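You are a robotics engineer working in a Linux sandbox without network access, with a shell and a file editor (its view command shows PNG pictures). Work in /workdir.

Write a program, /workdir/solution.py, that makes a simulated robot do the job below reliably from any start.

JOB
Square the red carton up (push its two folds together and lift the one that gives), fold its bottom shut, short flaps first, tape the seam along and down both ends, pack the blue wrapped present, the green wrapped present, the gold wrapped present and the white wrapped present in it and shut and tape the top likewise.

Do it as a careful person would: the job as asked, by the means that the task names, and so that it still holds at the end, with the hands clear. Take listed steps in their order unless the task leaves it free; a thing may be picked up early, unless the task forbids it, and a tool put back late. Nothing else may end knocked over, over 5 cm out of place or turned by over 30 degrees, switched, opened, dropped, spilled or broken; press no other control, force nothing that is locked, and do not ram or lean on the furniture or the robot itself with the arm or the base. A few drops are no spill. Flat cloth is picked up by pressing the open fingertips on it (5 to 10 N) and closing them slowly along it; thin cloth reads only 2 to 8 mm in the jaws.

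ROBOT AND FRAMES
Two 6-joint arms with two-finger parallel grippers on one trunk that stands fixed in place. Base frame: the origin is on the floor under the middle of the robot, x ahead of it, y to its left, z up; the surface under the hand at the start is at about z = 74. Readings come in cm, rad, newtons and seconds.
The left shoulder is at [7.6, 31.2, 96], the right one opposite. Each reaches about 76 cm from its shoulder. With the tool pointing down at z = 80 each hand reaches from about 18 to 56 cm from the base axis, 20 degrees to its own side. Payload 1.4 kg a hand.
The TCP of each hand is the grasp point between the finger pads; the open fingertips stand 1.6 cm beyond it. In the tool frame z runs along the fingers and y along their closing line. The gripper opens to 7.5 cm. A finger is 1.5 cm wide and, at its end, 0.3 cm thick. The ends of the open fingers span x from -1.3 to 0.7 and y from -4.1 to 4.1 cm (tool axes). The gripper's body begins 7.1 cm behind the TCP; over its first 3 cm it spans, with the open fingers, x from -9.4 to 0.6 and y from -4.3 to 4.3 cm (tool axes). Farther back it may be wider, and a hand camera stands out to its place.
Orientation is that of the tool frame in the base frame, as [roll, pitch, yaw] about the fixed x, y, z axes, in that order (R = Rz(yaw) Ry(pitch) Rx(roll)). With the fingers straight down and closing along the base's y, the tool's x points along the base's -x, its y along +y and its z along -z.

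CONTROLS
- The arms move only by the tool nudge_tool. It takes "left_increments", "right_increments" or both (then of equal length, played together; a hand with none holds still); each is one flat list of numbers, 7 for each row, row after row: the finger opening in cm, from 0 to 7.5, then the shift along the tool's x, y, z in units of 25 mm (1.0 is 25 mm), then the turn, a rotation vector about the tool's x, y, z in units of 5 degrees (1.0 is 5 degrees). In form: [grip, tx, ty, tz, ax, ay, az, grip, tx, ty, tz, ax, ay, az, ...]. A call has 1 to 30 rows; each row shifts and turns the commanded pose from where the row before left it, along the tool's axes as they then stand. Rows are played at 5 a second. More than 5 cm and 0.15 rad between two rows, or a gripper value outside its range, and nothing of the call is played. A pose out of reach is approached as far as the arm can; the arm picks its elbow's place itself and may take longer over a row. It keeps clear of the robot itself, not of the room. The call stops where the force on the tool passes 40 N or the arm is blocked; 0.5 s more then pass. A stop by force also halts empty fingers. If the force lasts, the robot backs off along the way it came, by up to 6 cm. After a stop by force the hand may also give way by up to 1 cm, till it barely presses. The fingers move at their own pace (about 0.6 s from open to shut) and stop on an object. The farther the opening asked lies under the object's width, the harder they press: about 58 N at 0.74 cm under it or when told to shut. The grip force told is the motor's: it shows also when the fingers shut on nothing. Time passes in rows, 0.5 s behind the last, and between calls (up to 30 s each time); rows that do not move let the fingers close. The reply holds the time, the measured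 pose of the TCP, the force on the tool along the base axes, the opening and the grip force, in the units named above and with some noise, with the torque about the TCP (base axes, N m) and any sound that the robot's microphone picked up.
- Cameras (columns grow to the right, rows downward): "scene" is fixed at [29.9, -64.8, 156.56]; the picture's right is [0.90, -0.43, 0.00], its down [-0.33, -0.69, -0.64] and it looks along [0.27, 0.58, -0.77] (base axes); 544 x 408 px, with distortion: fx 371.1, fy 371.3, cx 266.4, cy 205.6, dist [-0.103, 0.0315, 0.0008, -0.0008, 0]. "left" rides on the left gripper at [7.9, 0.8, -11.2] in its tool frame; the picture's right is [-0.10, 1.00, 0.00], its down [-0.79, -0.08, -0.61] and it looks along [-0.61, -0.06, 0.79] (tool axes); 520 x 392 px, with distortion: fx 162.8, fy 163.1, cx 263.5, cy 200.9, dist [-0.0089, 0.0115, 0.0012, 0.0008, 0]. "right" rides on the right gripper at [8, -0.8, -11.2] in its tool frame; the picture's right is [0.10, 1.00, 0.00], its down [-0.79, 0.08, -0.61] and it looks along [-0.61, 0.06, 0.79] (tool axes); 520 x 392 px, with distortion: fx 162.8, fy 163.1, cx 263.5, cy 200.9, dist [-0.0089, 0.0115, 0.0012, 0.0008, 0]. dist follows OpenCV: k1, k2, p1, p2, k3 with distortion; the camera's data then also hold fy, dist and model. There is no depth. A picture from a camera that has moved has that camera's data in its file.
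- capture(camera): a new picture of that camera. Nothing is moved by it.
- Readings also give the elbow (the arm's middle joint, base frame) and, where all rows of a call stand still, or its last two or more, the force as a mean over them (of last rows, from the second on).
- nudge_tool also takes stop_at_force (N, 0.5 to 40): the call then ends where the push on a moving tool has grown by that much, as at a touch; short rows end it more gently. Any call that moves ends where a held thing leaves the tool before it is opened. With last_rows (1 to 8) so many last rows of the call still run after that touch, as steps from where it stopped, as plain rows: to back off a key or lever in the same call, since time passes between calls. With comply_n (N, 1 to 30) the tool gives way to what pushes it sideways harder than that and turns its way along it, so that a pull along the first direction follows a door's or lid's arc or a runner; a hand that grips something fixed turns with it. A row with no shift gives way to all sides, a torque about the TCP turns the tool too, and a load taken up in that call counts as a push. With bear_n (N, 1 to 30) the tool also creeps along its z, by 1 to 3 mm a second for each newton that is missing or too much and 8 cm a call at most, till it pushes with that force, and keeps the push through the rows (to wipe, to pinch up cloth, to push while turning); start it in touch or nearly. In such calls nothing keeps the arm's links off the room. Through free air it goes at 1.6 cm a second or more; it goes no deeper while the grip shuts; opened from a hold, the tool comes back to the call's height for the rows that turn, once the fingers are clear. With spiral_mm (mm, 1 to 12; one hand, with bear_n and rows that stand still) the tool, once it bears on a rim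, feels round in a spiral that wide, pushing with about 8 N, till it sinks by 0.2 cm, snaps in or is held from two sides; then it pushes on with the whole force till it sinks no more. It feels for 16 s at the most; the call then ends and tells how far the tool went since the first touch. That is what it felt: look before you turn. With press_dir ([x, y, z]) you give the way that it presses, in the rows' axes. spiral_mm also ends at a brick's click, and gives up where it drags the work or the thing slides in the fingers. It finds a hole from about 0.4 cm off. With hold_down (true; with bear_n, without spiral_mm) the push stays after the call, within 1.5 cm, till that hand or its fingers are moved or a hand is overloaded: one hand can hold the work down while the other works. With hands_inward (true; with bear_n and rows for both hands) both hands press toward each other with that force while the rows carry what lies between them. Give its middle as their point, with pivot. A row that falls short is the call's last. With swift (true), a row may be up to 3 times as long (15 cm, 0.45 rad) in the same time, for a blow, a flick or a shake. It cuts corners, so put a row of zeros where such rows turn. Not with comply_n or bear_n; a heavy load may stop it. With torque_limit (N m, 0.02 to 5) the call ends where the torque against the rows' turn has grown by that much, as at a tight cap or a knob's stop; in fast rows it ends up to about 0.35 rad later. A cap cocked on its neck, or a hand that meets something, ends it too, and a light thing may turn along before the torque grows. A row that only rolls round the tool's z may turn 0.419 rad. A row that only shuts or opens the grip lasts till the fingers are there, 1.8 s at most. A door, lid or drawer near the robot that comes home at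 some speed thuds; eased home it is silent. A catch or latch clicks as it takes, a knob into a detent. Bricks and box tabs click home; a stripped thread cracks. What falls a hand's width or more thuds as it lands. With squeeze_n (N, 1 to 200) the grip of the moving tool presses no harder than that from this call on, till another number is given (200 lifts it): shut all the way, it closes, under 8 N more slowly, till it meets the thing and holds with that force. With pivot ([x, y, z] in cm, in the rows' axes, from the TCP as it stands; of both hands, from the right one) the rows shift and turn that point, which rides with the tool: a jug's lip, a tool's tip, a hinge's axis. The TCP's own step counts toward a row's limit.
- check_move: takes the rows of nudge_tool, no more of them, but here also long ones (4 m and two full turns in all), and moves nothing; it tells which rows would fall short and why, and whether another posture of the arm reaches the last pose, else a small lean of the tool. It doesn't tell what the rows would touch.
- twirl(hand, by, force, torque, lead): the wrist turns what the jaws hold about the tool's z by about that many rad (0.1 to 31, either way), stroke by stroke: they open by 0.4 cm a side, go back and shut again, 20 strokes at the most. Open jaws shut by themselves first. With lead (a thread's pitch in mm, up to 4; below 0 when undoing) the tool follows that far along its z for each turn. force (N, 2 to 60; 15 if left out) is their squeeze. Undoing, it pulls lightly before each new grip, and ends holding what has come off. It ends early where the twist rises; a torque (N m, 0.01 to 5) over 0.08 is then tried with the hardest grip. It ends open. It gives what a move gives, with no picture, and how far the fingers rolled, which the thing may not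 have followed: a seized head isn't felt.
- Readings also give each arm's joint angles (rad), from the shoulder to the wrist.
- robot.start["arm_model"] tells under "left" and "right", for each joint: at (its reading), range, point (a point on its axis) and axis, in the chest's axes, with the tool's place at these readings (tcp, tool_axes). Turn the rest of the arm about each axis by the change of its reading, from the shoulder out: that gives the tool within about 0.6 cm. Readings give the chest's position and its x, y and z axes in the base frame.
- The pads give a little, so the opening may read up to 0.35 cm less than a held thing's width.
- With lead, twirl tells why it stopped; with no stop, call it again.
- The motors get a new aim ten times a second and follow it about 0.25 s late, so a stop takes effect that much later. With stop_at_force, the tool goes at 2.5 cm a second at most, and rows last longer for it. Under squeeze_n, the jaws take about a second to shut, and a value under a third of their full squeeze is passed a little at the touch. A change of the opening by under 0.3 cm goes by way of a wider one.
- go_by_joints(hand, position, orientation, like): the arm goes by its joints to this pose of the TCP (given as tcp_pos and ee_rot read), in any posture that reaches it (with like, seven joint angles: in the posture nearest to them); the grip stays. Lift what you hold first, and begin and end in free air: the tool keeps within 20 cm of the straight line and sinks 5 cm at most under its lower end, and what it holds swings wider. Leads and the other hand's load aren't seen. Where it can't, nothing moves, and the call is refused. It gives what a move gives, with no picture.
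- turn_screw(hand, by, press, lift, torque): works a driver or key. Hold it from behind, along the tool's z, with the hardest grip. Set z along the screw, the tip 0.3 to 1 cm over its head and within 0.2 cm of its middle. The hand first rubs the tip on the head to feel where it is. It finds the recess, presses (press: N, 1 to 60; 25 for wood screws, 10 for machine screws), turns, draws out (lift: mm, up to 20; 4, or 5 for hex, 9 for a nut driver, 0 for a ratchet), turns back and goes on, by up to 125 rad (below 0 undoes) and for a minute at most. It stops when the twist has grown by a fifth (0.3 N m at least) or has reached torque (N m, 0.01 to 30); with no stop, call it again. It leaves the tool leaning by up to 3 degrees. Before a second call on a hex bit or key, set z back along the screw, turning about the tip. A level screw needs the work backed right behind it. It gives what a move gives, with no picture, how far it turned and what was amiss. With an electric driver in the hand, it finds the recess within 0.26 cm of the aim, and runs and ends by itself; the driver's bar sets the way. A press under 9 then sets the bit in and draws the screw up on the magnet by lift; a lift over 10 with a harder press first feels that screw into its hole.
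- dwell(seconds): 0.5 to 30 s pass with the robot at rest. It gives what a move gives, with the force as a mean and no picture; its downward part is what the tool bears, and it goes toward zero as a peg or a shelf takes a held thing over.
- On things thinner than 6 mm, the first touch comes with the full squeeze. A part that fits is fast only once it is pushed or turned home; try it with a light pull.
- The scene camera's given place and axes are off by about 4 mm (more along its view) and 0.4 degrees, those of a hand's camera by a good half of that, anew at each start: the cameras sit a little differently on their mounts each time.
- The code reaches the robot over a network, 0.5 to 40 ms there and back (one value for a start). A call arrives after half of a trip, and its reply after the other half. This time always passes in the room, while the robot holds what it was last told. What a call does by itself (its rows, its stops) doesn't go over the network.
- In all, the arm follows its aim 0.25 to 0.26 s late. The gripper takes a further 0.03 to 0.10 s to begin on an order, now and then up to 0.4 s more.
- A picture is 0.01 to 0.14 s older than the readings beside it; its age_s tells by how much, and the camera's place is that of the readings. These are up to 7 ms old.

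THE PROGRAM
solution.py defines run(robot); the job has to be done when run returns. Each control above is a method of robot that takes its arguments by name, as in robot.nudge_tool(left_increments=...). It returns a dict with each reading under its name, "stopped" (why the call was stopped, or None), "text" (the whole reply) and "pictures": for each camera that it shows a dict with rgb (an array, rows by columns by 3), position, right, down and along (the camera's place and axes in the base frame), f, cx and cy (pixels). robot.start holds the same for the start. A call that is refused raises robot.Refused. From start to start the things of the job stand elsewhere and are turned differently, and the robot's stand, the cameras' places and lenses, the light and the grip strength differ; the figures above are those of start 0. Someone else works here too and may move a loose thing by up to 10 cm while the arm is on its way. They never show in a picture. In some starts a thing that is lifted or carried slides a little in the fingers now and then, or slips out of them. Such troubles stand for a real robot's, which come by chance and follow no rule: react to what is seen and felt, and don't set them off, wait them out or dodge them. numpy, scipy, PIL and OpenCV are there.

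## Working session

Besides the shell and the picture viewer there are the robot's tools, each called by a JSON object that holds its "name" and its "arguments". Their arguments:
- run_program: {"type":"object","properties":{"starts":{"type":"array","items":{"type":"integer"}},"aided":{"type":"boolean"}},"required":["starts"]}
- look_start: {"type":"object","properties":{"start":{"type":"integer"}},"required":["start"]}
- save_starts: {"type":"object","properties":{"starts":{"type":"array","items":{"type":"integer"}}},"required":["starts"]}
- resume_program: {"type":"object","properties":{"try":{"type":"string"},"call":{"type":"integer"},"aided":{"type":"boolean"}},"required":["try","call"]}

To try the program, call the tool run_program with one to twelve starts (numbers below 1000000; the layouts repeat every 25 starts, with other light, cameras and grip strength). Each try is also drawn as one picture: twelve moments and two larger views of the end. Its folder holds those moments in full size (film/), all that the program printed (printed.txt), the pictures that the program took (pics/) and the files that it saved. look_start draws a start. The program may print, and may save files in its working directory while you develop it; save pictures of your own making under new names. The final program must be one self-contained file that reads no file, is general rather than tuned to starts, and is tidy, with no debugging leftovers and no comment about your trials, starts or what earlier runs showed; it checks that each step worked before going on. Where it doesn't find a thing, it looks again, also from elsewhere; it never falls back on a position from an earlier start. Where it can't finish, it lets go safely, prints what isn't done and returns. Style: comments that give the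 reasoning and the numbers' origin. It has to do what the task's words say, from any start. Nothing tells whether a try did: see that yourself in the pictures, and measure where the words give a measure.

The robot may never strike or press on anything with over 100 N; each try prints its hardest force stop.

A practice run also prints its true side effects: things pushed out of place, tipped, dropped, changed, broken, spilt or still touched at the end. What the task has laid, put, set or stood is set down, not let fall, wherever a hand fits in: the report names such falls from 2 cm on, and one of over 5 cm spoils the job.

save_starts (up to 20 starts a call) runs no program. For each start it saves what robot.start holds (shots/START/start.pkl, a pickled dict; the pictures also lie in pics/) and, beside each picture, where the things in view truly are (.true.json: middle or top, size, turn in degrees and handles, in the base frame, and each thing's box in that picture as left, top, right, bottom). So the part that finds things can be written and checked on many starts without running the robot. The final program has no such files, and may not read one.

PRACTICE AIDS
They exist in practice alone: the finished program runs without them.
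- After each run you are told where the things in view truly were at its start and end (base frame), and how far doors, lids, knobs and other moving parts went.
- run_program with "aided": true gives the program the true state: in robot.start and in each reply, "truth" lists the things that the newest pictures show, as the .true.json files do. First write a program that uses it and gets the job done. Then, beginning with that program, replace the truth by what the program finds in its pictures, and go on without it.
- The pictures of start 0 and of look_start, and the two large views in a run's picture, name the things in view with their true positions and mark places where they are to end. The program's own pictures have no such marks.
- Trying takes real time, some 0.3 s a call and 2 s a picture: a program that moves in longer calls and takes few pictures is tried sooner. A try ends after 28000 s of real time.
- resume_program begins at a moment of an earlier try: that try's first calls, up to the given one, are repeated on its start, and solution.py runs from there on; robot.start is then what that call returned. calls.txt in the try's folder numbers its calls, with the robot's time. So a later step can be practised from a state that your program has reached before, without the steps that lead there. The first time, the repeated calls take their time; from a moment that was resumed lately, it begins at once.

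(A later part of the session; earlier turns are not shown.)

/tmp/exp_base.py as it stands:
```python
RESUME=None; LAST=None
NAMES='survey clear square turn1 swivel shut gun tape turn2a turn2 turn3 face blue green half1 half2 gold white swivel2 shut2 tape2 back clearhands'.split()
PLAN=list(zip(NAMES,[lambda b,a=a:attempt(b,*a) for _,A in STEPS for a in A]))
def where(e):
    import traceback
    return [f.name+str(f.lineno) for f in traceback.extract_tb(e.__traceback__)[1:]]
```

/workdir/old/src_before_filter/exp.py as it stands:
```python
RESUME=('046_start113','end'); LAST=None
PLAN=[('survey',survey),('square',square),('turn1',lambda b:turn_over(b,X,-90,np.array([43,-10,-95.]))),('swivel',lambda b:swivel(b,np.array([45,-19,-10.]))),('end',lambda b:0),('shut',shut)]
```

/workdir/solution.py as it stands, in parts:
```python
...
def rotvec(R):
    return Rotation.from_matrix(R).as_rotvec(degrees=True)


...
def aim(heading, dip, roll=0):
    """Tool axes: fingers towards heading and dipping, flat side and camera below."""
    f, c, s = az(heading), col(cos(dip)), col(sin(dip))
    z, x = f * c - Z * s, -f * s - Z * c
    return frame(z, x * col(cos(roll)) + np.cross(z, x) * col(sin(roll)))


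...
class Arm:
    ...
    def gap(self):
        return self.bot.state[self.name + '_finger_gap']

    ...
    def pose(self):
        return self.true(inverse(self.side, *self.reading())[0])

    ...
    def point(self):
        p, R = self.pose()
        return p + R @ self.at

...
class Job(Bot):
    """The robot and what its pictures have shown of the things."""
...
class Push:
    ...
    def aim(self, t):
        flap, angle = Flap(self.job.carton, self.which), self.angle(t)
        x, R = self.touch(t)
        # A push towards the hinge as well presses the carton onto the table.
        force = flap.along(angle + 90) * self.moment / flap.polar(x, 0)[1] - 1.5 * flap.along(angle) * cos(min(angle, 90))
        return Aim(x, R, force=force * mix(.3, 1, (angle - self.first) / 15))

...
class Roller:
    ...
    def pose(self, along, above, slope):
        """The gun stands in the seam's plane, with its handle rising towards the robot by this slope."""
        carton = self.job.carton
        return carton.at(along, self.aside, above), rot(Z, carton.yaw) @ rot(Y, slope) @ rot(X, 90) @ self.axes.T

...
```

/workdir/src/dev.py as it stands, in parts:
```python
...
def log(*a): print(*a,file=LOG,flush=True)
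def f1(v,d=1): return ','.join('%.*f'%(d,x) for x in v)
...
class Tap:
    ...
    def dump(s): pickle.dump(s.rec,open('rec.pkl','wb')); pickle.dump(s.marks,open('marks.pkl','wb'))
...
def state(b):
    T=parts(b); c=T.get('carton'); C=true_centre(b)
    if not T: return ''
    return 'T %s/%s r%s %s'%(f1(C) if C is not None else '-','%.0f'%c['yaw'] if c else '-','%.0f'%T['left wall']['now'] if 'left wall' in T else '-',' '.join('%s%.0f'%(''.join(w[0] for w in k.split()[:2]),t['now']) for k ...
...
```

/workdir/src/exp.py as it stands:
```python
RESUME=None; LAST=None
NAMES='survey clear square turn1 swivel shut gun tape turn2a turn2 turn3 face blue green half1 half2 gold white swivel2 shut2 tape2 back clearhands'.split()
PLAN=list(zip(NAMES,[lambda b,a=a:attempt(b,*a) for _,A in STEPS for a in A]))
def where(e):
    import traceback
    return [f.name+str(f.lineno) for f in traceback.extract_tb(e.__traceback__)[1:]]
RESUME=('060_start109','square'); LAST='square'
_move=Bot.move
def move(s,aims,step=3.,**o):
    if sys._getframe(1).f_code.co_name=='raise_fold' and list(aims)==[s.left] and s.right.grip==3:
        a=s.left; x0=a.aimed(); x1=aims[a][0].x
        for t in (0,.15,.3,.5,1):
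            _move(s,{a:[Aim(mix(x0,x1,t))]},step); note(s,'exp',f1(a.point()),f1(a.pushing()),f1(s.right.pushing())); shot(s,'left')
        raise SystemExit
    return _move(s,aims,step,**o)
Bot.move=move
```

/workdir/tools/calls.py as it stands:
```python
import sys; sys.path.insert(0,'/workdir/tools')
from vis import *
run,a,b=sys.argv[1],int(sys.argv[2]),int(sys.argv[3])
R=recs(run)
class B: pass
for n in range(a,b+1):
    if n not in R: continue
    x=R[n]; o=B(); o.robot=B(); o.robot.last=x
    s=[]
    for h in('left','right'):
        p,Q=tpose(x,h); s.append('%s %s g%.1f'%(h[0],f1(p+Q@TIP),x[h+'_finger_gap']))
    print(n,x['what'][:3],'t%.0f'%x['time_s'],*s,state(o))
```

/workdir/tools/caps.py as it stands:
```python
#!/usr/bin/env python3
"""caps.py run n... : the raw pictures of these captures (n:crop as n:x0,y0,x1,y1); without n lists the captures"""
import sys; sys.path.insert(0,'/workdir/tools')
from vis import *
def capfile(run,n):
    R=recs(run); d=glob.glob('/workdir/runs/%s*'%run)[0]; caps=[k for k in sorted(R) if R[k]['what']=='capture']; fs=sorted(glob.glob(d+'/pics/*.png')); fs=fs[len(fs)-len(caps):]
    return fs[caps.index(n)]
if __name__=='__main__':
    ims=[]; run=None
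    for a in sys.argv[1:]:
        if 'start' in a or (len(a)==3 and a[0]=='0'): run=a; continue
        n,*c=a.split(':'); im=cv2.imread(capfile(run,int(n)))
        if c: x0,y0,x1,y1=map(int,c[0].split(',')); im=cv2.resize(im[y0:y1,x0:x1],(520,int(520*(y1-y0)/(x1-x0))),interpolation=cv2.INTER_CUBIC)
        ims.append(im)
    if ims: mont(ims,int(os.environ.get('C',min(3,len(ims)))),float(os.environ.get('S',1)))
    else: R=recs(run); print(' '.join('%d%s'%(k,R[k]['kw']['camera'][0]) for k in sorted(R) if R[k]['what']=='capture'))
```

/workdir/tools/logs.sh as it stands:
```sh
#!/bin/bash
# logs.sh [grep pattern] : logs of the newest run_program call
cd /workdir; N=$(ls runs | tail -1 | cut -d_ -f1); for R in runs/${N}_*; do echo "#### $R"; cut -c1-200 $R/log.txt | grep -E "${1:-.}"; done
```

{"name": "resume_program", "arguments": {"try": "060_start109", "call": 17, "aided": true}}

```text
start 109: the program crashed; ended at 85 s after 49 calls; force stops 0; side effects: gift carton right is still touched; gift carton back is still touched; picture: runs/061_start109/film.png
truly, at the start (base frame, cm): red carton middle [43.4, -3.9, 74.2], turned -49.0 degrees; wrapped present middle [36.2, 18.9, 75.9], turned 5.0 degrees; red carton inside top [40.0, -6.9, 82.3], turned -49.0 degrees; wrapped present middle [33.4, 28.3, 76.0], turned -98.0 degrees; wrapped present middle [54.6, 26.7, 75.7], turned -165.0 degrees; wrapped present middle [58.3, 16.7, 76.0], turned -10.0 degrees; red carton left bottom flap middle [34.8, -7.4, 74.8], turned to 0.0 degrees (shut 90.0, open 0.0); red carton front bottom flap middle [36.5, -9.9, 74.2], turned to 0.0 degrees (shut 90.0, open 0.0); red carton left wall middle [41.4, -1.7, 74.8], turned to 2.0 degrees (shut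 90.0, open 0.0); red carton left top flap middle [48.0, 4.1, 74.8], turned to 0.0 degrees (shut 90.0, open 0.0); red carton front top flap middle [50.3, 2.1, 74.2], turned to 0.0 degrees (shut 90.0, open 0.0); red carton back bottom flap middle [47.0, -22.0, 75.1], turned to 0.0 degrees (shut 90.0, open 0.0); red carton back wall middle [53.9, -16.0, 75.1], turned to 178.0 degrees (shut 90.0, open 0.0); red carton back top flap middle [60.7, -10.0, 75.1], turned to 0.0 degrees (shut 90.0, open 0.0); blue tape gun middle [51.9, -36.0, 76.9], turned -15.0 degrees
truly, at the end (base frame, cm): red carton middle [40.0, -4.0, 74.2], turned -100.0 degrees; wrapped present middle [36.2, 18.9, 75.9], turned 5.0 degrees; wrapped present middle [33.4, 28.3, 76.0], turned -98.0 degrees; wrapped present middle [54.6, 26.7, 75.7], turned -165.0 degrees; wrapped present middle [58.3, 16.7, 76.0], turned -10.0 degrees; red carton left wall middle [42.1, 7.3, 82.4], turned to 92.6 degrees (shut 90.0, open 0.0); red carton left bottom flap middle [33.5, 8.9, 82.4], turned to 0.0 degrees (shut 90.0, open 0.0); red carton right wall middle [38.1, -14.7, 82.4], turned to 92.6 degrees (shut 90.0, open 0.0); red carton right bottom flap middle [29.5, -13.1, 82.3], turned to -0.0 degrees (shut 90.0, open 0.0); red carton left top flap middle [50.7, 5.8, 82.4], turned to 0.0 degrees (shut 90.0, open 0.0); red carton back wall middle [40.1, -3.3, 90.5], turned to 87.4 degrees (shut 90.0, open 0.0); red carton right top flap middle [46.7, -16.2, 82.3], turned to -0.0 degrees (shut 90.0, open 0.0); red carton back bottom flap middle [31.1, -1.7, 90.5], turned to 0.4 degrees (shut 90.0, open 0.0); red carton front bottom flap middle [31.0, -2.4, 74.2], turned to 0.1 degrees (shut 90.0, open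 0.0); red carton back top flap middle [49.1, -4.9, 90.5], turned to 0.0 degrees (shut 90.0, open 0.0); red carton front top flap middle [49.0, -5.7, 74.2], turned to 0.2 degrees (shut 90.0, open 0.0)
truly, parts that move: red carton left bottom flap turns from 90 (shut) to 0 (open) degrees: 0 at the start, 0 to 0 on the way, 0 at the end; red carton front bottom flap turns from 90 (shut) to 0 (open) degrees: 0 at the start, 0 to 0.1 on the way, 0.1 at the end; red carton left wall turns from 90 (shut) to 0 (open) degrees: 2 at the start, 2 to 95.2 on the way, 92.6 at the end; red carton left top flap turns from 90 (shut) to 0 (open) degrees: 0 at the start, 0 to 0 on the way, 0 at the end; red carton front top flap turns from 90 (shut) to 0 (open) degrees: 0 at the start, 0 to 0.2 on the way, 0.2 at the end; red carton back bottom flap turns from 90 (shut) to 0 (open) degrees: 0 at the start, 0 to 0.5 on the way, 0.4 at the end; red carton back wall turns from 90 (shut) to 0 (open) degrees: 178 at the start, 84.8 to 178 on the way, 87.4 at the end; red carton back top flap turns from 90 (shut) to 0 (open) degrees: 0 at the start, 0 to 0 on the way, 0 at the end
Traceback (most recent call last):
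  File "solution.py", line 2144, in run
    tap.marks[name]=(tap.n,plain(freeze(b)),{k:v for k,v in b.state.items() if k!='pictures'}); log('==',name,tap.n,'t%.0f'%b.state['time_s']); step(b)
                                                                                                                                                ~~~~^^^
  File "solution.py", line 2161, in <lambda>
    PLAN=list(zip(NAMES,[lambda b,a=a:attempt(b,*a) for _,A in STEPS for a in A]))
                                      ~~~~~~~^^^^^^
  File "solution.py", line 2055, in attempt
    return action(job, *arguments)
  File "solution.py", line 1259, in square
    raise_fold(job)
    ~~~~~~~~~~^^^^^
  File "solution.py", line 1221, in raise_fold
    job.move({left: [Aim(left.aimed() - 2 * e + 6 * Z), Aim(left.aimed() - 10 * e + 16 * Z)]}, 2)
    ~~~~~~~~^^^^^^^^^^^^^^^^^^^^^^^^^^^^^^^^^^^^^^^^^^^^^^^^^^^^^^^^^^^^^^^^^^^^^^^^^^^^^^^^^^^^^
  File "solution.py", line 2172, in move
    s.robot.dump(); raise KeyError
                    ^^^^^^^^^^^^^^
KeyError
```

```bash
cd /workdir && tail -6 runs/061_start109/log.txt | cut -c1-170; tools/caps.py 061; python3 tools/calls.py 061 44 57 | cut -c1-130;  C=3 tools/caps.py 061 58:130,0,400,260 60:130,0,400,260 62:130,0,400,260
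```

```text
44 see 39.1,-12.7,74.6/-101 r2 f0,0,0,0 q0.88 l 0.5,-0.6,0.3,-1.3,-4.5,0.5 r 0.6,0.7,0.3,4.3,2.1,-3.3 T 38.7,-12.5,74.7/-101 r2  
57 exp 40.9,7.0,74.3 -0.1,-0.4,-0.4 0.3,1.8,-4.8 T 40.2,-3.8,82.4/-101 r93 
59 exp 40.6,7.2,74.5 0.5,1.0,1.9 0.2,1.6,-4.7 T 40.0,-3.7,82.5/-100 r93 
61 exp 40.7,7.4,75.4 0.3,1.5,2.3 0.2,1.6,-4.7 T 40.1,-3.7,82.8/- r95 
63 exp 40.9,7.8,76.8 -0.0,0.9,1.8 0.3,1.7,-4.8 T 40.1,-3.7,82.4/- r93 
65 exp 41.2,8.8,79.9 0.1,0.5,1.2 0.3,1.7,-4.8 T 40.1,-3.7,82.4/- r93 
24s 25l 26r 32s 33l 34r 37s 38l 39r 42s 43l 44r 58l 60l 62l 64l 66l
44 cap t63 l 40.0,8.6,82.1 g0.0 r 32.7,-33.4,81.9 g0.8 T 38.7,-12.5,74.7/-101 r2 
45 nud t65 l 40.2,8.5,75.7 g0.0 r 32.9,-33.2,75.6 g0.8 T 38.7,-12.5,74.7/-101 r2 
46 nud t66 l 40.1,8.8,73.9 g0.0 r 32.6,-33.3,73.9 g0.8 T 38.7,-12.5,74.7/-101 r2 
47 nud t68 l 39.9,7.7,73.9 g0.0 r 32.8,-32.2,73.9 g0.8 T 38.7,-12.5,74.7/-101 r2 
48 nud t70 l 39.6,7.4,73.9 g0.0 r 32.7,-31.6,74.0 g0.8 T 38.7,-12.2,74.7/-101 r2 
49 nud t72 l 39.6,7.4,73.9 g0.0 r 32.8,-31.4,76.5 g0.8 T 38.8,-12.2,75.8/-101 r2 
50 nud t73 l 39.6,7.5,73.9 g0.0 r 33.4,-30.6,79.7 g0.8 T 39.0,-11.8,77.5/-100 r14 
51 nud t74 l 39.7,7.7,73.9 g0.0 r 33.5,-30.0,82.1 g0.8 T 39.0,-11.3,78.6/-100 r14 
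52 nud t76 l 39.8,7.8,73.9 g0.0 r 33.7,-27.0,85.3 g0.8 T 39.0,-9.8,80.1/-101 r39 
53 nud t77 l 39.8,7.8,73.9 g0.0 r 34.6,-23.1,88.2 g0.8 T 39.4,-8.1,81.5/-101 r59 
54 nud t78 l 39.8,7.8,73.9 g0.0 r 35.0,-20.3,89.6 g0.8 T 39.6,-6.8,82.2/-102 r69 
55 nud t80 l 39.8,7.8,73.9 g0.0 r 35.4,-18.6,89.2 g3.0 T 39.9,-5.5,82.3/-101 r80 
56 nud t81 l 39.8,7.8,73.9 g0.0 r 36.1,-14.9,89.6 g3.0 T 40.2,-3.8,82.4/-101 r93 
57 nud t82 l 39.8,7.8,73.9 g0.0 r 36.1,-14.9,89.6 g3.0 T 40.2,-3.8,82.4/-101 r93 
```

View /workdir/view/a.jpg

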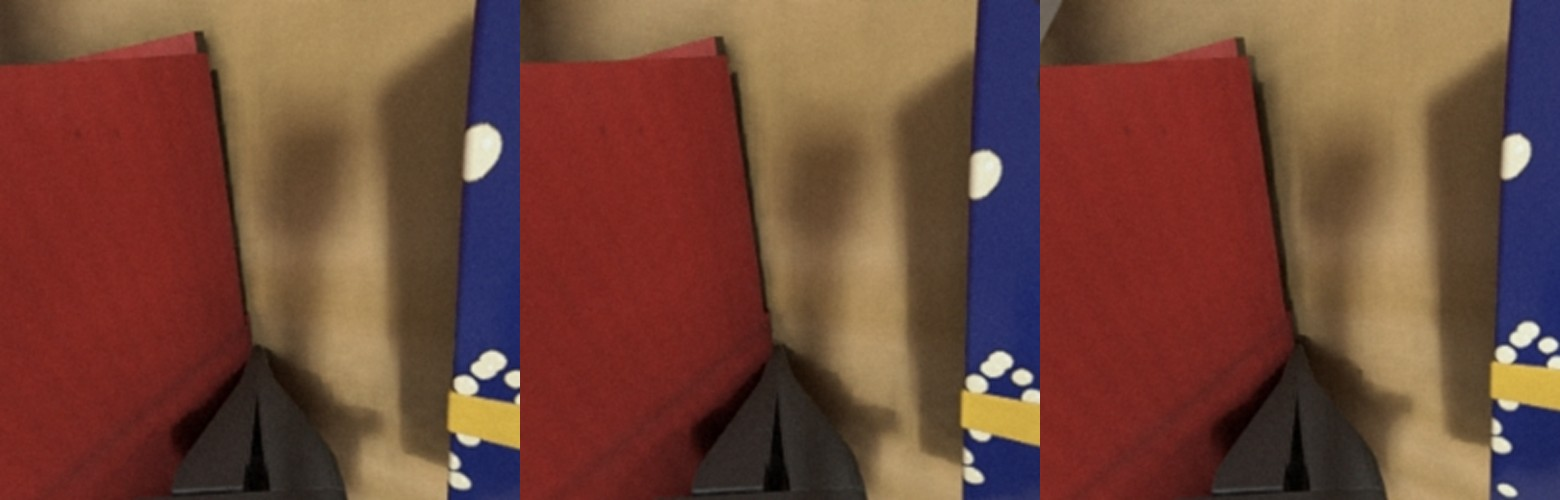

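```bash
cd /workdir && cp /tmp/exp_base.py src/exp.py && cat src/[a-z]_*.py src/dev.py src/exp.py > solution.py && cat >> solution.py <<'EOF'
def run(robot):
    tap=Tap(robot); b=Job(tap); tap.bot=b; a=b.right
    P1,P2,R=np.array([35,-40,104.]),np.array([42,-34,110.]),aim(0,60)
    def cycle(tag):
        a.move(P2,R); a.move(P1,R); log(tag,f1(a.point(),2),f1(rotvec(a.pose()[1]@R.T),2))
    a.move(P1,R,0); cycle('a'); cycle('b'); cmd=a.command
    a.move(np.array([10,-12,104.]),R); log('stopped at',f1(a.point(),2),b.state['stopped'])
    a.move(P1,R); cycle('c')
    for k in range(2):
        p,Q=a.command; t=b.state['time_s']
        b.state={**b.state,**tap.go_by_joints(hand='right',position=p.tolist(),orientation=Rotation.from_matrix(Q).as_euler('xyz').tolist(),like=b.state['right_joint angles'])}
        log('gbj',f1(a.point(),2),b.state['time_s']-t,b.state['stopped'],a.gap()); cycle('d')
    tap.dump()
EOF
```

```text
(no output)
```

{"name": "run_program", "arguments": {"starts": [100], "aided": true}}

```text
start 100: the program ran to its end; ended at 24 s after 15 calls; force stops 0; side effects: none; picture: runs/062_start100/film.png
truly, at the start (base frame, cm): red carton middle [48.7, -10.9, 74.2], turned -76.0 degrees; wrapped present middle [49.8, 21.9, 75.9], turned 5.0 degrees; red carton inside top [44.4, -12.0, 82.3], turned -76.0 degrees; wrapped present middle [35.5, 23.5, 76.0], turned 139.0 degrees; wrapped present middle [60.2, 10.0, 75.7], turned -127.0 degrees; wrapped present middle [62.8, 22.3, 76.0], turned -41.0 degrees; red carton left bottom flap middle [39.5, -10.1, 74.8], turned to 0.0 degrees (shut 90.0, open 0.0); red carton front bottom flap middle [39.8, -13.1, 74.2], turned to 0.0 degrees (shut 90.0, open 0.0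); red carton left wall middle [48.0, -8.0, 74.8], turned to 2.0 degrees (shut 90.0, open 0.0); red carton back bottom flap middle [43.6, -28.6, 75.1], turned to 0.0 degrees (shut 90.0, open 0.0); red carton left top flap middle [56.5, -5.9, 74.8], turned to 0.0 degrees (shut 90.0, open 0.0); red carton front top flap middle [57.6, -8.7, 74.2], turned to 0.0 degrees (shut 90.0, open 0.0); red carton back wall middle [52.5, -26.4, 75.1], turned to 178.0 degrees (shut 90.0, open 0.0); red carton back top flap middle [61.4, -24.3, 75.1], turned to 0.0 degrees (shut 90.0, open 0.0)
truly, at the end (base frame, cm): red carton middle [48.7, -10.9, 74.2], turned -76.0 degrees; wrapped present middle [49.8, 21.9, 75.9], turned 5.0 degrees; red carton inside top [44.4, -12.0, 82.3], turned -76.0 degrees; wrapped present middle [35.5, 23.5, 76.0], turned 139.0 degrees; wrapped present middle [60.2, 10.0, 75.7], turned -127.0 degrees; wrapped present middle [62.8, 22.3, 76.0], turned -41.0 degrees; red carton back bottom flap middle [43.6, -28.6, 75.1], turned to 0.0 degrees (shut 90.0, open 0.0); blue tape gun middle [51.7, -50.6, 76.9], turned 10.0 degrees; red carton back wall middle [52.5, -26.4, 75.1], turned to 178.0 degrees (shut 90.0, open 0.0); red carton front bottom flap middle [39.8, -13.1, 74.2], turned to 0.0 degrees (shut 90.0, open 0.0); red carton left bottom flap middle [39.5, -10.1, 74.8], turned to 0.0 degrees (shut 90.0, open 0.0); red carton back top flap middle [61.4, -24.3, 75.1], turned to 0.0 degrees (shut 90.0, open 0.0)
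truly, parts that move: red carton left bottom flap turns from 90 (shut) to 0 (open) degrees: 0 at the start, 0 to 0 on the way, 0 at the end; red carton front bottom flap turns from 90 (shut) to 0 (open) degrees: 0 at the start, 0 to 0 on the way, 0 at the end; red carton left wall turns from 90 (shut) to 0 (open) degrees: 2 at the start, 2 to 2 on the way, 2 at the end; red carton back bottom flap turns from 90 (shut) to 0 (open) degrees: 0 at the start, 0 to 0 on the way, 0 at the end; red carton left top flap turns from 90 (shut) to 0 (open) degrees: 0 at the start, 0 to 0 on the way, 0 at the end; red carton front top flap turns from 90 (shut) to 0 (open) degrees: 0 at the start, 0 to 0 on the way, 0 at the end; red carton back wall turns from 90 (shut) to 0 (open) degrees: 178 at the start, 178 to 178 on the way, 178 at the end; red carton back top flap turns from 90 (shut) to 0 (open) degrees: 0 at the start, 0 to 0 on the way, 0 at the end
```

```bash
cd /workdir && tools/logs.sh
```

```text
#### runs/062_start100
a 35.08,-39.91,103.99 -0.03,0.32,-0.11
b 34.93,-39.80,104.11 -0.08,0.09,-0.14
stopped at 10.27,-12.14,104.02 None
c 35.19,-40.22,104.02 0.08,0.32,-0.05
gbj 35.03,-40.10,103.95 0.6999999999999993 None 0.0
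d 35.10,-39.80,103.94 0.08,0.38,-0.05
gbj 35.06,-39.97,103.88 0.7999999999999972 None 0.0
d 34.96,-40.18,104.03 0.08,0.32,-0.16
```

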